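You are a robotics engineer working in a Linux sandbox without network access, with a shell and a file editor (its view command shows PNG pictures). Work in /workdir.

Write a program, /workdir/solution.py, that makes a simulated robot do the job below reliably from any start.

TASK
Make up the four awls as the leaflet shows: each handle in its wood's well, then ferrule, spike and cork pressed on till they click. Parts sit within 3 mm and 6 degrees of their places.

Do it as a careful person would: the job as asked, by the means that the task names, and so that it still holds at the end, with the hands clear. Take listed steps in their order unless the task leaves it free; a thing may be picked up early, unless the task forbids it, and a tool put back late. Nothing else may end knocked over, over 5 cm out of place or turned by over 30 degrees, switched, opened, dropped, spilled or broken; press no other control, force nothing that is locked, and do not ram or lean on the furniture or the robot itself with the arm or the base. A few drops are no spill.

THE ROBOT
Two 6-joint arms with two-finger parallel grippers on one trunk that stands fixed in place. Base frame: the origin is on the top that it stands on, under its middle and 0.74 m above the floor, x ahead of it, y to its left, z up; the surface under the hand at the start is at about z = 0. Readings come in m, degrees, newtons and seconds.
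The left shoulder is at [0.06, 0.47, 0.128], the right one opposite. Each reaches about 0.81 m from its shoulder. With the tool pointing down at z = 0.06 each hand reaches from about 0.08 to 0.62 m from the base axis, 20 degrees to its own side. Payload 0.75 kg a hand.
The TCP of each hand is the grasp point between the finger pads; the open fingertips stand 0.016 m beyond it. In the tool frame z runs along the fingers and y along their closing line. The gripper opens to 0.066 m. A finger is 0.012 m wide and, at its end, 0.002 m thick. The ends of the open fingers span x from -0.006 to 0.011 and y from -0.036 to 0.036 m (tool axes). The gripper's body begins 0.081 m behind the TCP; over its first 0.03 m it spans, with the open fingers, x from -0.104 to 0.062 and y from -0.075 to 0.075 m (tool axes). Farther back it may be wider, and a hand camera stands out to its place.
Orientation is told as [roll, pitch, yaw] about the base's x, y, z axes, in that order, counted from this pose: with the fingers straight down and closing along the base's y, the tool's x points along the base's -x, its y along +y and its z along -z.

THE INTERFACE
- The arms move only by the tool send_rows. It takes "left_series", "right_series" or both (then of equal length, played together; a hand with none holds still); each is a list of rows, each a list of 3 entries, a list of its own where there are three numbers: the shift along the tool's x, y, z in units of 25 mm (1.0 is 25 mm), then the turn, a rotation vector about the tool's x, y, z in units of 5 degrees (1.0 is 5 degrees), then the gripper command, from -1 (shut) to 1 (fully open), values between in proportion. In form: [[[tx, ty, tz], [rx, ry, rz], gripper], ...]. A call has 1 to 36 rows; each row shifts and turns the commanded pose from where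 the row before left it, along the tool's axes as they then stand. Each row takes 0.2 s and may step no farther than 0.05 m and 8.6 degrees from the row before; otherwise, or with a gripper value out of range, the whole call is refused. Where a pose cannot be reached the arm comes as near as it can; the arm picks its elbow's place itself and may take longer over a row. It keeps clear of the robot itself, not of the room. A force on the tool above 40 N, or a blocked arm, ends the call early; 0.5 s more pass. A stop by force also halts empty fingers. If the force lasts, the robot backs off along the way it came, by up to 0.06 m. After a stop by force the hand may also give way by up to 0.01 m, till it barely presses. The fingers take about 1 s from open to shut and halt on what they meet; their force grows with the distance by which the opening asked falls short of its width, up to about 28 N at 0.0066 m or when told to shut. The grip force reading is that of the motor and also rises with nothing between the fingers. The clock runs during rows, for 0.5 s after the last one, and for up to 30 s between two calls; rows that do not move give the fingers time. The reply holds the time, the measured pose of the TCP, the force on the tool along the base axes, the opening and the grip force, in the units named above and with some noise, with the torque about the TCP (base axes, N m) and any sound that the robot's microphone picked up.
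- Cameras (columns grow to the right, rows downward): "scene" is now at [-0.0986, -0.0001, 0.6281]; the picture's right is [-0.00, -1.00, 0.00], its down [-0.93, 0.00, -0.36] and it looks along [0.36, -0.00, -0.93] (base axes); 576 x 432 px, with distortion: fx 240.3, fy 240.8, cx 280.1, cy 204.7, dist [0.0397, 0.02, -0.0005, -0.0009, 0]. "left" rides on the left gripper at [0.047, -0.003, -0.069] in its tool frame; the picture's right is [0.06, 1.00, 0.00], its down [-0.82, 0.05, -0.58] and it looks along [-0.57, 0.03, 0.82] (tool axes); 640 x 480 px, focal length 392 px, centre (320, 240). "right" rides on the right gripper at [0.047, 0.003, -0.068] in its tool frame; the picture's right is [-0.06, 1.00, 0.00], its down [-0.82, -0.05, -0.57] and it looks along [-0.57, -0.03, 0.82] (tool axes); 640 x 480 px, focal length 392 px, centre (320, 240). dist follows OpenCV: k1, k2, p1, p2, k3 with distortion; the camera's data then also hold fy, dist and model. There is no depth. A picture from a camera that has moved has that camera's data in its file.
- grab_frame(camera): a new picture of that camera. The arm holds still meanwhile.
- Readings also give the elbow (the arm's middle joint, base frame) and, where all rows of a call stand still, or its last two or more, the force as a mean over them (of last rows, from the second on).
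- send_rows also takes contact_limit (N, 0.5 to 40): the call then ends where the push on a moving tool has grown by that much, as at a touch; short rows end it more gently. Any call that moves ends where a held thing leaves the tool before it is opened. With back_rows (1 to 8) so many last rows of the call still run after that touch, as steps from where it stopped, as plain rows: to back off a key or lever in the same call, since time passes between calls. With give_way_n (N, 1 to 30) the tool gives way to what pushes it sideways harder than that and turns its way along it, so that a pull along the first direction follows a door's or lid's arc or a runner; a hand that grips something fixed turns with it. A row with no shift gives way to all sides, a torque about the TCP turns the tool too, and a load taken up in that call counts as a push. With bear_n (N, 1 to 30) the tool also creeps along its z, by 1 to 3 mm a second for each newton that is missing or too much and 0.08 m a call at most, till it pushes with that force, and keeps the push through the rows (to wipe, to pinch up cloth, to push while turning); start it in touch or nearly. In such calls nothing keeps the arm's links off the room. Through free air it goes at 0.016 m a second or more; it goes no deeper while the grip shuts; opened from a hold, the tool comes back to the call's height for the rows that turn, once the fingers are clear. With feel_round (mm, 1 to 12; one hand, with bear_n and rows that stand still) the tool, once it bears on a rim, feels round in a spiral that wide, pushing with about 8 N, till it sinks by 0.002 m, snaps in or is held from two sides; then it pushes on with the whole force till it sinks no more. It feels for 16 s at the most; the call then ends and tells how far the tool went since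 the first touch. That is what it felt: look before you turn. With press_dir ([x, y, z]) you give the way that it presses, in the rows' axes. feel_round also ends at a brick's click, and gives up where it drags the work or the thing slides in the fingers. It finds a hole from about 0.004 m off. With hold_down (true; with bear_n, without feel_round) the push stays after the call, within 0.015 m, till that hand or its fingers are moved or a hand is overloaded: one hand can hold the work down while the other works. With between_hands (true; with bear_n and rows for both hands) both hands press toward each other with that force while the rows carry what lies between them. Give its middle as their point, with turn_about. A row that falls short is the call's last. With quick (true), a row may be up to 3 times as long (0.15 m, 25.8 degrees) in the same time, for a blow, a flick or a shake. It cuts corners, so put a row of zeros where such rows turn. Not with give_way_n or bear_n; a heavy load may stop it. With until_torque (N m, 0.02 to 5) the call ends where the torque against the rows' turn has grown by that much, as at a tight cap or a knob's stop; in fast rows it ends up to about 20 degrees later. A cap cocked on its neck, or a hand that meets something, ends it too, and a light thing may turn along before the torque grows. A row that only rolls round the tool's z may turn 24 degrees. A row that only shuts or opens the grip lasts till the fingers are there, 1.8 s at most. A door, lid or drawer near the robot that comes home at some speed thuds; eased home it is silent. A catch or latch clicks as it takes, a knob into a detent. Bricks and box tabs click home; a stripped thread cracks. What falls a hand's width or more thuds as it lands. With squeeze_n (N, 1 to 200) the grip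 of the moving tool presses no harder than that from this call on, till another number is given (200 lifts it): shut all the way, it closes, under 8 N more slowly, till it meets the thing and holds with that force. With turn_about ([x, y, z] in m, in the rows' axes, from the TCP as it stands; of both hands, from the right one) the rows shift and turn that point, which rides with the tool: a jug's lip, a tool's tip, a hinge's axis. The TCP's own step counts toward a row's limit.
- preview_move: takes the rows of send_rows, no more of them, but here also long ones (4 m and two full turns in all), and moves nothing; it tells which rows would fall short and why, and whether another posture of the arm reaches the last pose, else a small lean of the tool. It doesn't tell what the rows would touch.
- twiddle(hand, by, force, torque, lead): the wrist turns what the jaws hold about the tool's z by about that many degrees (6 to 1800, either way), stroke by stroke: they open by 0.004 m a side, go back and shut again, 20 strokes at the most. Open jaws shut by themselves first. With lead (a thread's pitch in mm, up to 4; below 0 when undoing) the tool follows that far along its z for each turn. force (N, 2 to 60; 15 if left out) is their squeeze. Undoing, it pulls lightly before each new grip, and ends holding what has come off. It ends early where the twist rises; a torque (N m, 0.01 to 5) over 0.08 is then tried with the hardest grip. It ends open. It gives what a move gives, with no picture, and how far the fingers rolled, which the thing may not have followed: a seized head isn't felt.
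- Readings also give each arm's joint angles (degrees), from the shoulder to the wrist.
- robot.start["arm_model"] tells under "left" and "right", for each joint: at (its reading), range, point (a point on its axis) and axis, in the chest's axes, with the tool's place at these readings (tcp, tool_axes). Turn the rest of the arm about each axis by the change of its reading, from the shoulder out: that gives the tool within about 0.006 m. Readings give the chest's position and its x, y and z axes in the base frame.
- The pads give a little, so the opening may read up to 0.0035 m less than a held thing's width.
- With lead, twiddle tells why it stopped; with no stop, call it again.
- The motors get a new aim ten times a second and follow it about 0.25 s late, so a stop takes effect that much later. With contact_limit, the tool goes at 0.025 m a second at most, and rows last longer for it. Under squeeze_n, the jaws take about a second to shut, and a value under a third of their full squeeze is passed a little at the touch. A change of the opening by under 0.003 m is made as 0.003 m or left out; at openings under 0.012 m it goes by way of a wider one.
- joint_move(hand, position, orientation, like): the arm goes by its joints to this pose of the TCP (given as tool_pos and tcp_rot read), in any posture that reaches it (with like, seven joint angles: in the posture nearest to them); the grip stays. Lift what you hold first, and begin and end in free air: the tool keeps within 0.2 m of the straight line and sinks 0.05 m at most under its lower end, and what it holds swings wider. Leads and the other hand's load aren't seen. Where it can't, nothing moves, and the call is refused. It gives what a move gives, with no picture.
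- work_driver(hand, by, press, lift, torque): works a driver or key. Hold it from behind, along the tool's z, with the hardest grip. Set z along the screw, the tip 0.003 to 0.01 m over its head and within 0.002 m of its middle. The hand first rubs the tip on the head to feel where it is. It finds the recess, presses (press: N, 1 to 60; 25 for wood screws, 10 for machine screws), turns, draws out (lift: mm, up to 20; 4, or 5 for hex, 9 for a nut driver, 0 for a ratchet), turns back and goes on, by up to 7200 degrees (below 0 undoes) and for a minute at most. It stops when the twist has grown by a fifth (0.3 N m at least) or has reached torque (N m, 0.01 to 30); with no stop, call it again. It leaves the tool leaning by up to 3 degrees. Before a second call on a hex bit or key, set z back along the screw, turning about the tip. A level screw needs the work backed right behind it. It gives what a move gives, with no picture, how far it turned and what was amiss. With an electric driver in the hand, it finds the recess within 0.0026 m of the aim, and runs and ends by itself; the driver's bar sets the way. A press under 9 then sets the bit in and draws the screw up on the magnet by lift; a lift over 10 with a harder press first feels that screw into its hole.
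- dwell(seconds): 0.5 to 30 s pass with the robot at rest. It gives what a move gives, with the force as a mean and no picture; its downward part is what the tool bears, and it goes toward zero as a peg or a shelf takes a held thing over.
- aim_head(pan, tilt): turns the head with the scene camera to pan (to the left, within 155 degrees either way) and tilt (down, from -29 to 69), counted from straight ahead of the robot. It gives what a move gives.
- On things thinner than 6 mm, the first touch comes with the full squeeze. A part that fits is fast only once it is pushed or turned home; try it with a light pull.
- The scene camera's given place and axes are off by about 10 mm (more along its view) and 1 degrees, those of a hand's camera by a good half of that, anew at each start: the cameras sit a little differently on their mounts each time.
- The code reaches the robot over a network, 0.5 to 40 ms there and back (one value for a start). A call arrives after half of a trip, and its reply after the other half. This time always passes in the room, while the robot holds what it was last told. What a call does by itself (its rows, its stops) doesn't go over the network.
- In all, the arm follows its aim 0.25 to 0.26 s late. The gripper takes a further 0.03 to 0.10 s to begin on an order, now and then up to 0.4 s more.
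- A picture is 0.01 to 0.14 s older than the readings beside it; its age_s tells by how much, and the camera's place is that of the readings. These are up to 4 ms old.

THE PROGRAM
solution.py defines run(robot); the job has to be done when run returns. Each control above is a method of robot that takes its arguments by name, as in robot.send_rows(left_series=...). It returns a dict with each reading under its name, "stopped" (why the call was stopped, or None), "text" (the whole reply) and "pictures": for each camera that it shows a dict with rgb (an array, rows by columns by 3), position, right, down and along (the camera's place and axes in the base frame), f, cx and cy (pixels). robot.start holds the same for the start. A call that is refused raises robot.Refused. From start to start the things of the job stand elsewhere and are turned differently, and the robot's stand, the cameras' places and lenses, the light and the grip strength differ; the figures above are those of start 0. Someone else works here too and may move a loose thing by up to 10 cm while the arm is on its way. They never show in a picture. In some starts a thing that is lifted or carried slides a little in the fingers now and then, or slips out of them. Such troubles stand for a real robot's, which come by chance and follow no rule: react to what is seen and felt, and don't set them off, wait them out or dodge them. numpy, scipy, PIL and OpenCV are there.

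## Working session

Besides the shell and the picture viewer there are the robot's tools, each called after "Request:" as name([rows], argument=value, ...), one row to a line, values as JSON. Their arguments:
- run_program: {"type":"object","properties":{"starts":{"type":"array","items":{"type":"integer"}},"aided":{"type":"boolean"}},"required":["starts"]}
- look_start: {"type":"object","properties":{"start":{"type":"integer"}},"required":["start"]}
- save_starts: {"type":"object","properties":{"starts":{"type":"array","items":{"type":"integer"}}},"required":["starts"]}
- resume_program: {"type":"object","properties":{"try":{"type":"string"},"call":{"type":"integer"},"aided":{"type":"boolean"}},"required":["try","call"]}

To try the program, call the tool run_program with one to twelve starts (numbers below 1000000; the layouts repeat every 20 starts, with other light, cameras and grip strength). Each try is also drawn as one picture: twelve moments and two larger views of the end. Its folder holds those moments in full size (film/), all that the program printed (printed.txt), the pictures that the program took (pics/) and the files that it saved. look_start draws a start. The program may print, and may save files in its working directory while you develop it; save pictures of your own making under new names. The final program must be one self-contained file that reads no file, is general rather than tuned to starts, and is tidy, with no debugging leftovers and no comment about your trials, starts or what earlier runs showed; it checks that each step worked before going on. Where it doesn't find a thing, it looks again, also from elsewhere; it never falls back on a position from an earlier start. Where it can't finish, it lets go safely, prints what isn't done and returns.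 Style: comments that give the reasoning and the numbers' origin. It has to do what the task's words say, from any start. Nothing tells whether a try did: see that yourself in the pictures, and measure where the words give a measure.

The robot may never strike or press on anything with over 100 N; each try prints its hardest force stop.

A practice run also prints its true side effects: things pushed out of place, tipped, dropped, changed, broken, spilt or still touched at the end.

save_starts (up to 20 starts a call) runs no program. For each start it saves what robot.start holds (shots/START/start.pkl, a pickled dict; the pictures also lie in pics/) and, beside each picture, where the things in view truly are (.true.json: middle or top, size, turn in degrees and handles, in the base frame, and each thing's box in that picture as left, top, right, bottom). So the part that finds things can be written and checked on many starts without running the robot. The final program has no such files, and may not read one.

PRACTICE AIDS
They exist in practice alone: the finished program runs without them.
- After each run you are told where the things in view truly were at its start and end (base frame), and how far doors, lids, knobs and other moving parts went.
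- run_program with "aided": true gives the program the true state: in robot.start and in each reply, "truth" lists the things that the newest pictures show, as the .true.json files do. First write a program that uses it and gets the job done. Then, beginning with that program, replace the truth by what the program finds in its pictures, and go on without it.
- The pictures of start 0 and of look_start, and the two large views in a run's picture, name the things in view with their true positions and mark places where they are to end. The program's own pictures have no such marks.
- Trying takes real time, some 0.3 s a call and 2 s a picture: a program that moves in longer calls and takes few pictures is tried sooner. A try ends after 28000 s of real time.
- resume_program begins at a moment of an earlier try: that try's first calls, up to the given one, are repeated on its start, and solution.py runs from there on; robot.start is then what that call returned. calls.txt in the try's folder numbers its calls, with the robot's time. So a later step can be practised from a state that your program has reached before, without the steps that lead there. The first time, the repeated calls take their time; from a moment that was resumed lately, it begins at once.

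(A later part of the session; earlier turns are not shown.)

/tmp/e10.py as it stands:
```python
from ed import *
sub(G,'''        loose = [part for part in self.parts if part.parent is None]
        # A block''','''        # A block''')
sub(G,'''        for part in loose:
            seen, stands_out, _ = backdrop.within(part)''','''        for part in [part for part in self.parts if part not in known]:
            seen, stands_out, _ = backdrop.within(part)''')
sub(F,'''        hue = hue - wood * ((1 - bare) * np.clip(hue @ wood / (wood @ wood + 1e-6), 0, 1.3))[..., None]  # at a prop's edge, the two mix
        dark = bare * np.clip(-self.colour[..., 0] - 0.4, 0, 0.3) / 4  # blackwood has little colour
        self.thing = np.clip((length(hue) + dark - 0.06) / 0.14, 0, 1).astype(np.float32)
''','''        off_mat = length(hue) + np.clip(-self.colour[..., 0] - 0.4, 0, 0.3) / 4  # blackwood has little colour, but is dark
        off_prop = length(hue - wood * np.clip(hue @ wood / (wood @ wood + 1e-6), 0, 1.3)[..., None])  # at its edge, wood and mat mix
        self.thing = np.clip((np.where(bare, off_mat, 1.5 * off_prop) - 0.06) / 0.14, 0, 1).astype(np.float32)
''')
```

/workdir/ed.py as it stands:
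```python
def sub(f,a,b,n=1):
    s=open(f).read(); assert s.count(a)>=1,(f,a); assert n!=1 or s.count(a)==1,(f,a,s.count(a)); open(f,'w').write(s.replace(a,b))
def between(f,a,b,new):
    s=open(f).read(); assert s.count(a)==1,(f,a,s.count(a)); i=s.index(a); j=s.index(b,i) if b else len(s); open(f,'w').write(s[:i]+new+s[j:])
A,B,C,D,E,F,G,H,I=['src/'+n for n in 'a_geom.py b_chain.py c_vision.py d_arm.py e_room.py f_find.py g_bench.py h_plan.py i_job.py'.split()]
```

View /workdir/v/m.png

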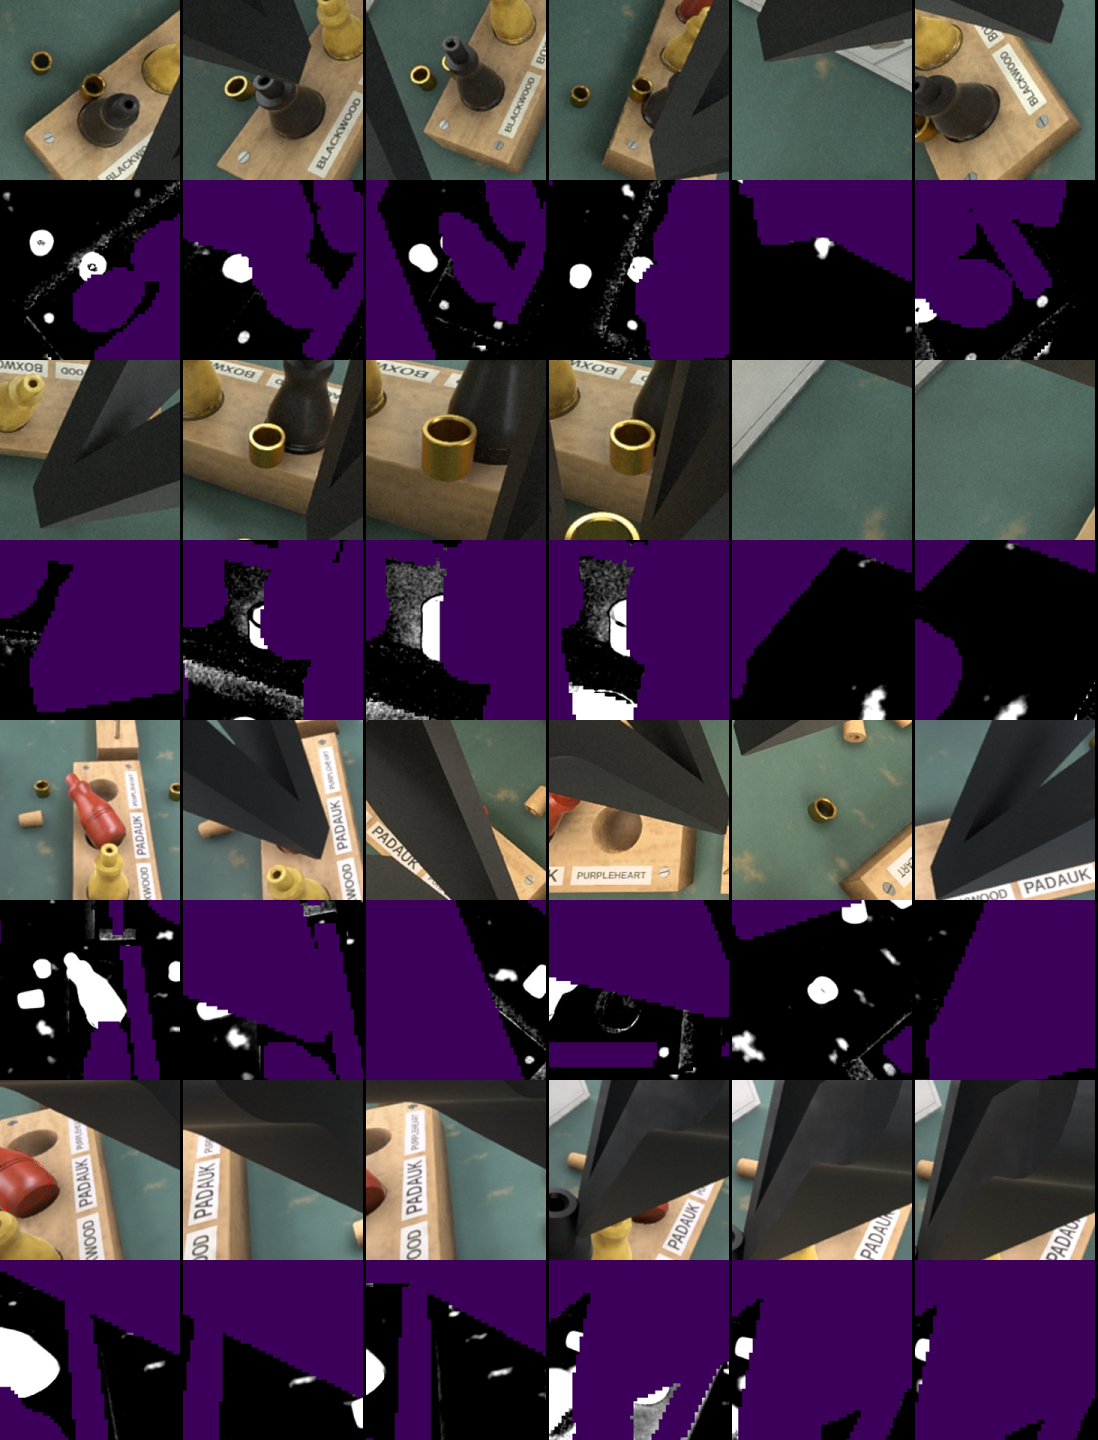

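```bash
cd /workdir && ls && wc -l src/*.py && cat mk.sh && cat e10.py && cat e5.py
```

```text
__pycache__
allT.pkl
an.py
band.pkl
calfits.pkl
cmpf.py
dev.py
devhook.py
dips.py
e1.py
e10.py
e2.py
e3.py
e4.py
e5.py
e6.py
e7.py
e8.py
e9.py
ed.py
fing.pkl
heard.py
lg.sh
lint.py
map.py
mk.sh
montage.py
old
p1.py
p10.py
p11.py
p2.py
p3.py
p4.py
p5.py
p6.py
p7.py
p8.py
p9.py
pics
plot.py
pv.py
py
pz.py
rackfit.pkl
racks.pkl
runs
sb.sh
sheet.py
shots
solution.py
src
start0
t_band.py
t_band2.py
t_band3.py
t_band4.py
t_blk.py
t_c16.py
t_click.py
t_cmd.py
t_colour.py
t_det.py
t_f2.py
t_fall.py
t_h.py
t_j.py
t_j2.py
t_j3.py
t_j4.py
t_j5.py
t_label.py
t_p2.py
t_p3.py
t_palm.py
t_plan.py
t_rel.py
t_slide.py
t_surv.py
t_surv2.py
t_surv3.py
t_tilt.py
t_time.py
t_tr.py
t_vac.py
t_wedge.py
t_x.py
top0.py
top1.py
v
vis0.py
   102 src/a_geom.py
    41 src/b_chain.py
   422 src/c_vision.py
   266 src/d_arm.py
   129 src/e_room.py
   363 src/f_find.py
   366 src/g_bench.py
   262 src/h_plan.py
   337 src/i_job.py
  2288 total
#!/bin/bash
cd /workdir && cat src/[a-i]_*.py devhook.py ${1:-e5.py} > solution.py && python -m py_compile solution.py
# drops parts on purpose, to practise the recovery
def run(robot):
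    rng = np.random.default_rng(int(robot.start['left_tool_pos'][0] * 1e4 + robot.start['right_tool_pos'][1] * -1e7) + SEED)
    DEV['most'] = 30; drops = {}; send, take = Arm.send, Job.take
    def _take(self, arm, part, T):
        k = part.kind.name; DEV['drop'] = None
        if drops.get(k, 0) < 1 and rng.random() < 0.5:
            drops[k] = drops.get(k, 0) + 1; DEV['drop'] = 2 if rng.random() < 0.6 else 3
        return take(self, arm, part, T)
    def _send(self, commands, **o):
        if self.held and DEV.get('drop'):
            DEV['drop'] -= 1
            if not DEV['drop']:
                k = int(len(commands) * rng.uniform(0.4, 0.85)); send(self, commands[:k]); self.set_opening(self.held.kind.width + 0.012)
                note('DROPPED', self.held.kind.name, self.held.middle / MM); self.send([self.sent] * 6); self.set_opening(0)
                raise Setback('dropped on purpose')
        return send(self, commands, **o)
    Arm.send, Job.take = _send, _take
    dev_run(robot, lambda job: job.run())
SEED = 2
def run(robot):
    dev_run(robot, lambda job: job.run())
```

```bash
cd /workdir && cat src/i_job.py
```

```text
# ---------------------------------------------------------------- the job

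class Job:
    """Works through the leaflet. Every move is chosen from what the bench holds at that moment, so
    after a setback the work simply goes on from what is seen."""

    def __init__(self, robot):
        self.robot, self.bench = robot, Bench(robot)
        self.room, self.planner = self.bench.room, Planner(self.bench)
        self.ways, self.deliveries = [], 0  # for the held part: where it may go, and how often that has been tried

    @contextmanager
    def attempt(self, arm, T):
        """A pose stays on the planner's list of failures unless the work at it goes through."""
        self.planner.failed.append((arm, T))
        yield
        self.planner.failed.pop()

    # ---- the hand's moves

    def approach(self, arm, part, T, opening, gap=0.0):
        """Brings the empty hand to a pose at a part, or a gap above it, looking twice on the way. Returns the pose as corrected."""
        arm.set_opening(opening, wait=False)
        self.room.travel(arm, shifted(T, 0.09 * way_back(T)))
        station = (apply(T, PAD) - part.world[:3, 3]) @ part.world[:3, 2] * UP
        for far in (True, False):
            before = part.world
            self.bench.see(arm, part, far)
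            R = rotation_onto(before[:3, 2], part.world[:3, 2]) if not part.on_end else np.eye(3)
            moved = pose(apply(part.world, station), R) @ pose(-apply(before, station)) @ T
            note('approach', part.kind.name, far, twist_to(T, moved) * TW)  #D
            if (length(twist_to(T, moved).reshape(2, 3)) > [0.015, 15 * DEG]).any():
                raise Setback(f"the {part.kind.name} was not where it had been")
            T = off_ground(moved, opening, part)
            if far:
                way = arm.solve(np.array([shifted(T, back * way_back(T)) for back in (0, 0.03, 0.06)]))
                if self.room.clearance(arm, way, opening, self.bench.company(part.parent) + [part], landing=True).min() < -1.5 * MM:
                    raise Setback(f"something stood in the way to the {part.kind.name}")
            arm.slide(shifted(T, 0.03 * way_back(T) if far else gap * UP))
        for _ in range(2):
            pad, goal = apply(arm.hand.T, PAD), apply(T, PAD) + gap * UP
            note('trim', (goal - pad) / MM)  #D
            if length(goal - pad) < 1.2 * MM:  # every move errs by about half of that
                break
            arm.trim(pad, goal)
        return T

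    def withdraw(self, arm, opening):
        arm.set_opening(opening)
        arm.held = None
        arm.slide(0.06 * way_back(arm.hand.T))

    def leave(self, arm, part):
        """Withdraws from a part, and if it sits in something, sees afresh that both stand as they should."""
        self.withdraw(arm, part.kind.opening)
        if part.parent:
            arm.sighted.clear()
            self.bench.see(arm, part, far=False)

    def take(self, arm, part, T):
        kind, depth = part.kind, self.planner.resting(part).depth
        self.approach(arm, part, T, kind.opening)
        arm.set_opening(0)
        note('grip', kind.name, arm.opening / MM)  #D
        if not kind.fits(arm.opening):
            self.withdraw(arm, kind.opening)
            raise Setback(f"the fingers missed the {kind.name}")
        # The pads have centred it between them.
        part.attach(arm.hand)
        axis, pad = part.T[:3, 2], apply(part.T, UP * kind.station)
        part.T = pose(pad * [1, 0, 1], rotation_onto(axis, axis * [1, 0, 1])) @ pose(-pad) @ part.T
        part.hold, part.seated, arm.held = part.T, False, part
        arm.slide((depth + HOVER) * UP, step=0.005)
        arm.slide(way_in(arm.hand.T))
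        self.bench.see_held(arm, self.bench.look(arm))

    def drag(self, part):
        """Draws a part along the table, where it cannot fall however it sits in the fingers."""
        arm, T, opening, shift = self.planner.choose_drag(part)
        with self.attempt(arm, T):
            self.approach(arm, part, T, opening)
            arm.set_opening(0)
            note('pinch', arm.opening / MM)  #D
            arm.slide(shift + 2 * MM * UP, step=0.005)
            part.T, part.range = shifted(part.T, shift), 1
            self.withdraw(arm, opening)
        self.bench.notice(arm, self.bench.look(arm), keen=True)

    def straighten(self):
        """Sets a wedged awl upright by its topmost part. Tells whether there was one."""
        for handle in self.bench.of_kind(HANDLES):
            if handle.wedged:
                top = max(self.bench.riders(handle), key=lambda part: STEPS.index(part.kind))
                arm, T = self.planner.choose_pinch(top)
                with self.attempt(arm, T):
                    self.approach(arm, top, T, top.kind.opening)
                    arm.set_opening(0)
                    note('straighten', arm.opening / MM, handle.T[:2, 2] / DEG)  #D
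                    arm.slide(self.bench.rack.T @ self.bench.socket(handle.wood) @ inverse(handle.world) @ arm.hand.T, step=0.003)
                    handle.wedged = False
                    self.leave(arm, top)
                return True
        return False

    def over(self, arm, stop, height):
        """The tool pose that holds the part in line with its stop, at a height over the mouth."""
        T, axis = arm.held.world, UP if stop.parent else stop.world[:3, 2]
        return pose(stop.mouth + height * UP, rotation_onto(T[:3, 2], axis)) @ pose(-T[:3, 3]) @ arm.hand.T

    def size_up(self, arm, base=None):
        """Looks at the held part, and at the awl or block that it is to go in."""
        picture = self.bench.look(arm)
        if isinstance(base, Part):
            share = self.bench.see_base(arm, picture, base)
            note('base', share, base.T[:3, 3] / MM, base.T[:2, 2] / DEG)  #D
        self.bench.see_held(arm, picture)
        if not arm.held.kind.fits(arm.opening):
            raise Setback(f"the {arm.held.kind.name} was not between the fingers")
        return picture

    def insert(self, arm, stop):
        """Lines the part up and dips it in. One picture tells least along its line of sight, so further tries go that way."""
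        part, further = arm.held, 0
        for offset in (0, 0, 1.5, -1.5, 3, -3):
            picture = self.size_up(arm, stop.parent)
            for _ in range(2):
                note('line up', (stop.mouth + HOVER * UP - part.world[:3, 3]) / MM, 'axis', part.world[:2, 2] / DEG)  #D
                if length(stop.mouth + HOVER * UP - part.world[:3, 3]) < 3 * MM and angle_between(part.world[:3, 2], UP) < 2 * DEG:
                    break
                arm.slide(self.over(arm, stop, HOVER))
                picture = self.size_up(arm, stop.parent)
            aim = stop.mouth + (further + offset * MM) * unit((part.world[:3, 3] - picture.eye) * [1, 1, 0])
            for _ in range(3):
                if length((aim - part.world[:3, 3])[:2]) > 0.8 * MM:
                    arm.trim(part.world[:3, 3], aim + 0.8 * HOVER * UP)
                    note('trimmed', (part.world[:3, 3] - aim) / MM)  #D
            # A spike that seems to have slid may have swung instead, and then its foot is that much higher than it seems.
            pad = apply(arm.hand.T, PAD)
            proof = 4 * MM + (part.kind is SPIKES) * np.clip(length(pad - part.world[:3, 3]) - SPIKES.station - 1 * MM, 0, 12 * MM)
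            arm.feel_down(part.world[:3, 3], aim - (proof + 2 * MM) * UP)
            note('dipped', offset, further / MM, (part.world[:3, 3] - aim) / MM, self.robot.last[arm.side + '_force'])  #D
            self.size_up(arm)
            foot, pad = part.world[:3, 3], apply(arm.hand.T, PAD)
            sunk = stop.mouth[2] - foot[2]
            note('dipped seen', (foot - stop.mouth) / MM, proof / MM)  #D
            if sunk > proof:
                return
            # A foot that seems to be below the rim on which it stands is nearer to the camera than it seems.
            further = np.clip(0.5 * sunk, -1.2 * MM, 1.2 * MM)
            if part.kind is SPIKES and abs(sunk) > 3 * MM:
                true_foot = picture.on_level(picture.project(foot)[0], stop.mouth[2])
                part.world = pose(true_foot, rotation_onto(pad - foot, pad - true_foot)) @ pose(-foot) @ part.world
                part.hold, further = part.T, 0
            arm.trim(part.world[:3, 3], aim + HOVER * UP)
        raise Setback(f"the {part.kind.name} would not go in")

    def lower(self, arm, stop):
        """Lowers the part until it is borne, which must be at about the right height: beside a spike, a cork goes down just as easily."""
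        part, rest = arm.held, stop.world[:3, 3]
        if stop.parent and part.world[2, 3] > rest[2] + 7 * MM:
            arm.slide(self.over(arm, stop, 5 * MM - stop.depth), step=0.004)
            note('lowered', (part.world[:3, 3] - rest) / MM, self.robot.last[arm.side + '_force'])  #D
        borne = arm.feel_down(part.world[:3, 3], rest - 7 * MM * UP)
        arm.relax()
        if not borne or part.world[2, 3] - rest[2] > 5 * MM + 0.1 * stop.depth:
            arm.slide((stop.mouth[2] + HOVER - part.world[2, 3]) * UP, step=0.004)
            raise Setback(f"the {part.kind.name} did not come to rest in its place")

    def deliver(self, arm, stop, T):
        """Takes the held part to a stop and leaves it there."""
        part, kind, clicks = arm.held, arm.held.kind, arm.clicks
        self.room.travel(arm, shifted(T, (stop.depth + HOVER) * UP + way_in(T)))
        hold = part.T
        picture = self.size_up(arm, stop.parent)
        if (length(twist_to(hold, part.T).reshape(2, 3)) > [0.012, 8 * DEG]).any():
            raise Setback(f"the {kind.name} slid in the fingers")
        if not stop.parent:
            self.bench.notice(arm, picture, keen=False)
            if any(length(other.middle - stop.mouth) < 0.025 for other in self.bench.parts):
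                raise Setback("the place for setting down was taken")
        arm.slide(self.over(arm, stop, HOVER))
        if stop.parent:
            self.insert(arm, stop)
        else:
            self.size_up(arm)
        self.lower(arm, stop)
        part.parent, part.T, part.range = stop.parent, stop.T, 0.2
        part.clicked = arm.clicks > clicks and bool(self.bench.company(stop.parent))
        part.seated = stop.final or part.clicked
        self.leave(arm, part)

    def press(self, part):
        """Presses a part that sits on its awl till it clicks."""
        kind = part.kind
        arm, T, point, opening = self.planner.choose_press(part)
        clicks, gap = arm.clicks, 0 if kind is SPIKES else 3 * MM
        with self.attempt(arm, T):
            T = self.approach(arm, part, T, opening, gap)
            if kind is SPIKES:
                arm.set_opening(0)
                note('grip', kind.name, arm.opening / MM)  #D
            else:
                arm.feel_down(apply(arm.hand.T, point), apply(T, point) - 7 * MM * UP)
            # The stiffest, the ferrule, takes 15 to 24 N on top of the joints' friction. What bears 30 N twice was home already.
            part.presses += arm.clicks == clicks and arm.press(apply(arm.hand.T, point), 30, 7 * MM)
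            part.clicked = arm.clicks > clicks or part.presses == 2
            if kind is not SPIKES:
                arm.slide(6 * MM * UP)
            self.leave(arm, part)
            if not part.clicked:
                raise Setback(f"the {kind.name} did not click")

    # ---- the order of things

    def goals(self, kind, parts, early):
        """Where parts may go to stay. Spikes fill the wells from the far end, so that an empty handle
        nearer to the block can pass them from one arm to the other."""
        if kind is HANDLES:
            return [Stop(kind, self.bench.socket(part.wood), self.bench.rack, True, part.wood) for part in parts]
        handles = self.bench.wanting(SPIKES if early else kind)
        if kind is SPIKES:
            handles = [max(handles, key=lambda handle: length(handle.middle - parts[0].middle))]
        return [Stop(kind, pose(UP * kind.home), handle, True) for handle in handles]

    def put_down(self):
        """Takes a held part to its next stop, or after three failures to any relay, to be gripped anew. Tells whether there was one."""
        for arm in self.bench.arms:
            if arm.held:
                self.deliveries += 1
                stop, T = self.planner.choose_stop(arm, self.ways if self.deliveries <= 3 else [])
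                with self.attempt(arm, T):
                    self.deliver(arm, stop, T)
                return True
        return False

    def advance(self, kind, early=False):
        """Does the next thing toward fitting all parts of a kind, or if early toward having them where they
        can be reached later. Tells whether there was any."""
        bench = self.bench
        if self.put_down() or self.straighten():
            return True
        seated = [part for part in bench.of_kind(kind) if part.seated]
        for part in seated:
            if not part.clicked and kind is not HANDLES:
                self.press(part)
                return True

        def spare():
            return [part for part in bench.of_kind(kind) if not part.seated and not any(part.wood == other.wood for other in seated if other.wood)]

        wanted = 4 - len(seated) if kind is HANDLES else len(bench.wanting(SPIKES if early else kind))
        # A part that has just gone missing is sought at once, lest the hand land on it.
        near = bench.last_place.pop(kind, None)
        bench.search(lambda: len(spare()) >= wanted, near, 12 if near is not None else 0)
        if not wanted or not bench.search(spare, near):
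            return False
        plan = self.planner.choose_grip(spare(), self.goals(kind, spare(), early), early)
        if plan and plan.arm:
            self.ways, self.deliveries = plan.ways, 0
            with self.attempt(plan.arm, plan.T):
                self.take(plan.arm, plan.part, plan.T)
        elif plan and not plan.part.parent:
            self.drag(plan.part)
        elif plan:
            raise Setback(f"the {kind.name} was out of reach")
        return bool(plan)

    def inspect(self):
        """Looks once more at each cork that is on, and so at its awl."""
        if self.straighten():
            return True
        for cork in [part for part in self.bench.of_kind(CORKS) if part.clicked]:
            arm, T, _, opening = self.planner.choose_press(cork)
            with self.attempt(arm, T):
                self.room.travel(arm, shifted(T, 0.09 * way_back(T)))
                self.bench.see(arm, cork, far=True)

    def recover(self):
        """Finds out whether a held part is still there, and lifts the hands clear."""
        for arm in self.bench.arms:
            try:
                if arm.held:
                    arm.set_opening(0)
                    if not arm.held.kind.fits(arm.opening):
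                        self.bench.forget(arm.held)
                        arm.held = None
                elif arm.grip == -1:
                    arm.set_opening(arm.opening + 0.014)
                if arm.hand.T[2, 3] < 0.2:
                    arm.slide(0.04 * UP)
                arm.get_in_step()
            except (Setback, self.robot.Refused) as trouble:
                print("While backing off:", trouble)

    def persist(self, step, patience):
        """Repeats a step until it has nothing more to do, or has failed too often."""
        while patience:
            try:
                if not step():
                    return True
            except Exception as trouble:  # besides setbacks: a refused call, or a fit with nothing to go on
                print("Setback:", trouble)
                isinstance(trouble, Setback) or traceback.print_exc(file=sys.stdout)  #D
                note('SETBACK', trouble)  #D
                patience -= 1
                self.recover()
        return False

    def survey(self, most):
        self.bench.search(lambda: all(len(self.bench.of_kind(kind)) >= 4 for kind in STEPS), most=most)

    def work(self):
        self.persist(lambda: self.survey(25), 3)
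        for kind in STEPS:
            if kind is SPIKES:
                self.persist(lambda: self.survey(25), 3)
                self.persist(lambda: self.advance(CORKS, early=True), 6)
            self.persist(lambda: self.advance(kind), 12)
        self.persist(self.inspect, 4)

    def undone(self):
        done = {(part.parent.wood if part.clicked else part.wood, part.kind)
                for part in self.bench.parts if part.clicked or (part.seated and part.kind is HANDLES)}
        return [f"the {kind.name} of the {wood.lower()} awl" for kind in STEPS for wood in WOODS if (wood, kind) not in done]

    def run(self):
        if self.persist(self.bench.draw_back, 3) and self.persist(self.bench.prepare, 3):
            self.work()
            if self.undone():
                self.work()
        self.ways = []
        self.persist(self.put_down, 4)
        for arm in self.bench.arms:
            self.persist(lambda: self.room.park(arm), 3)
        print("Not done: " + ", ".join(self.undone()) if self.undone() else "All four awls are made up.")
```

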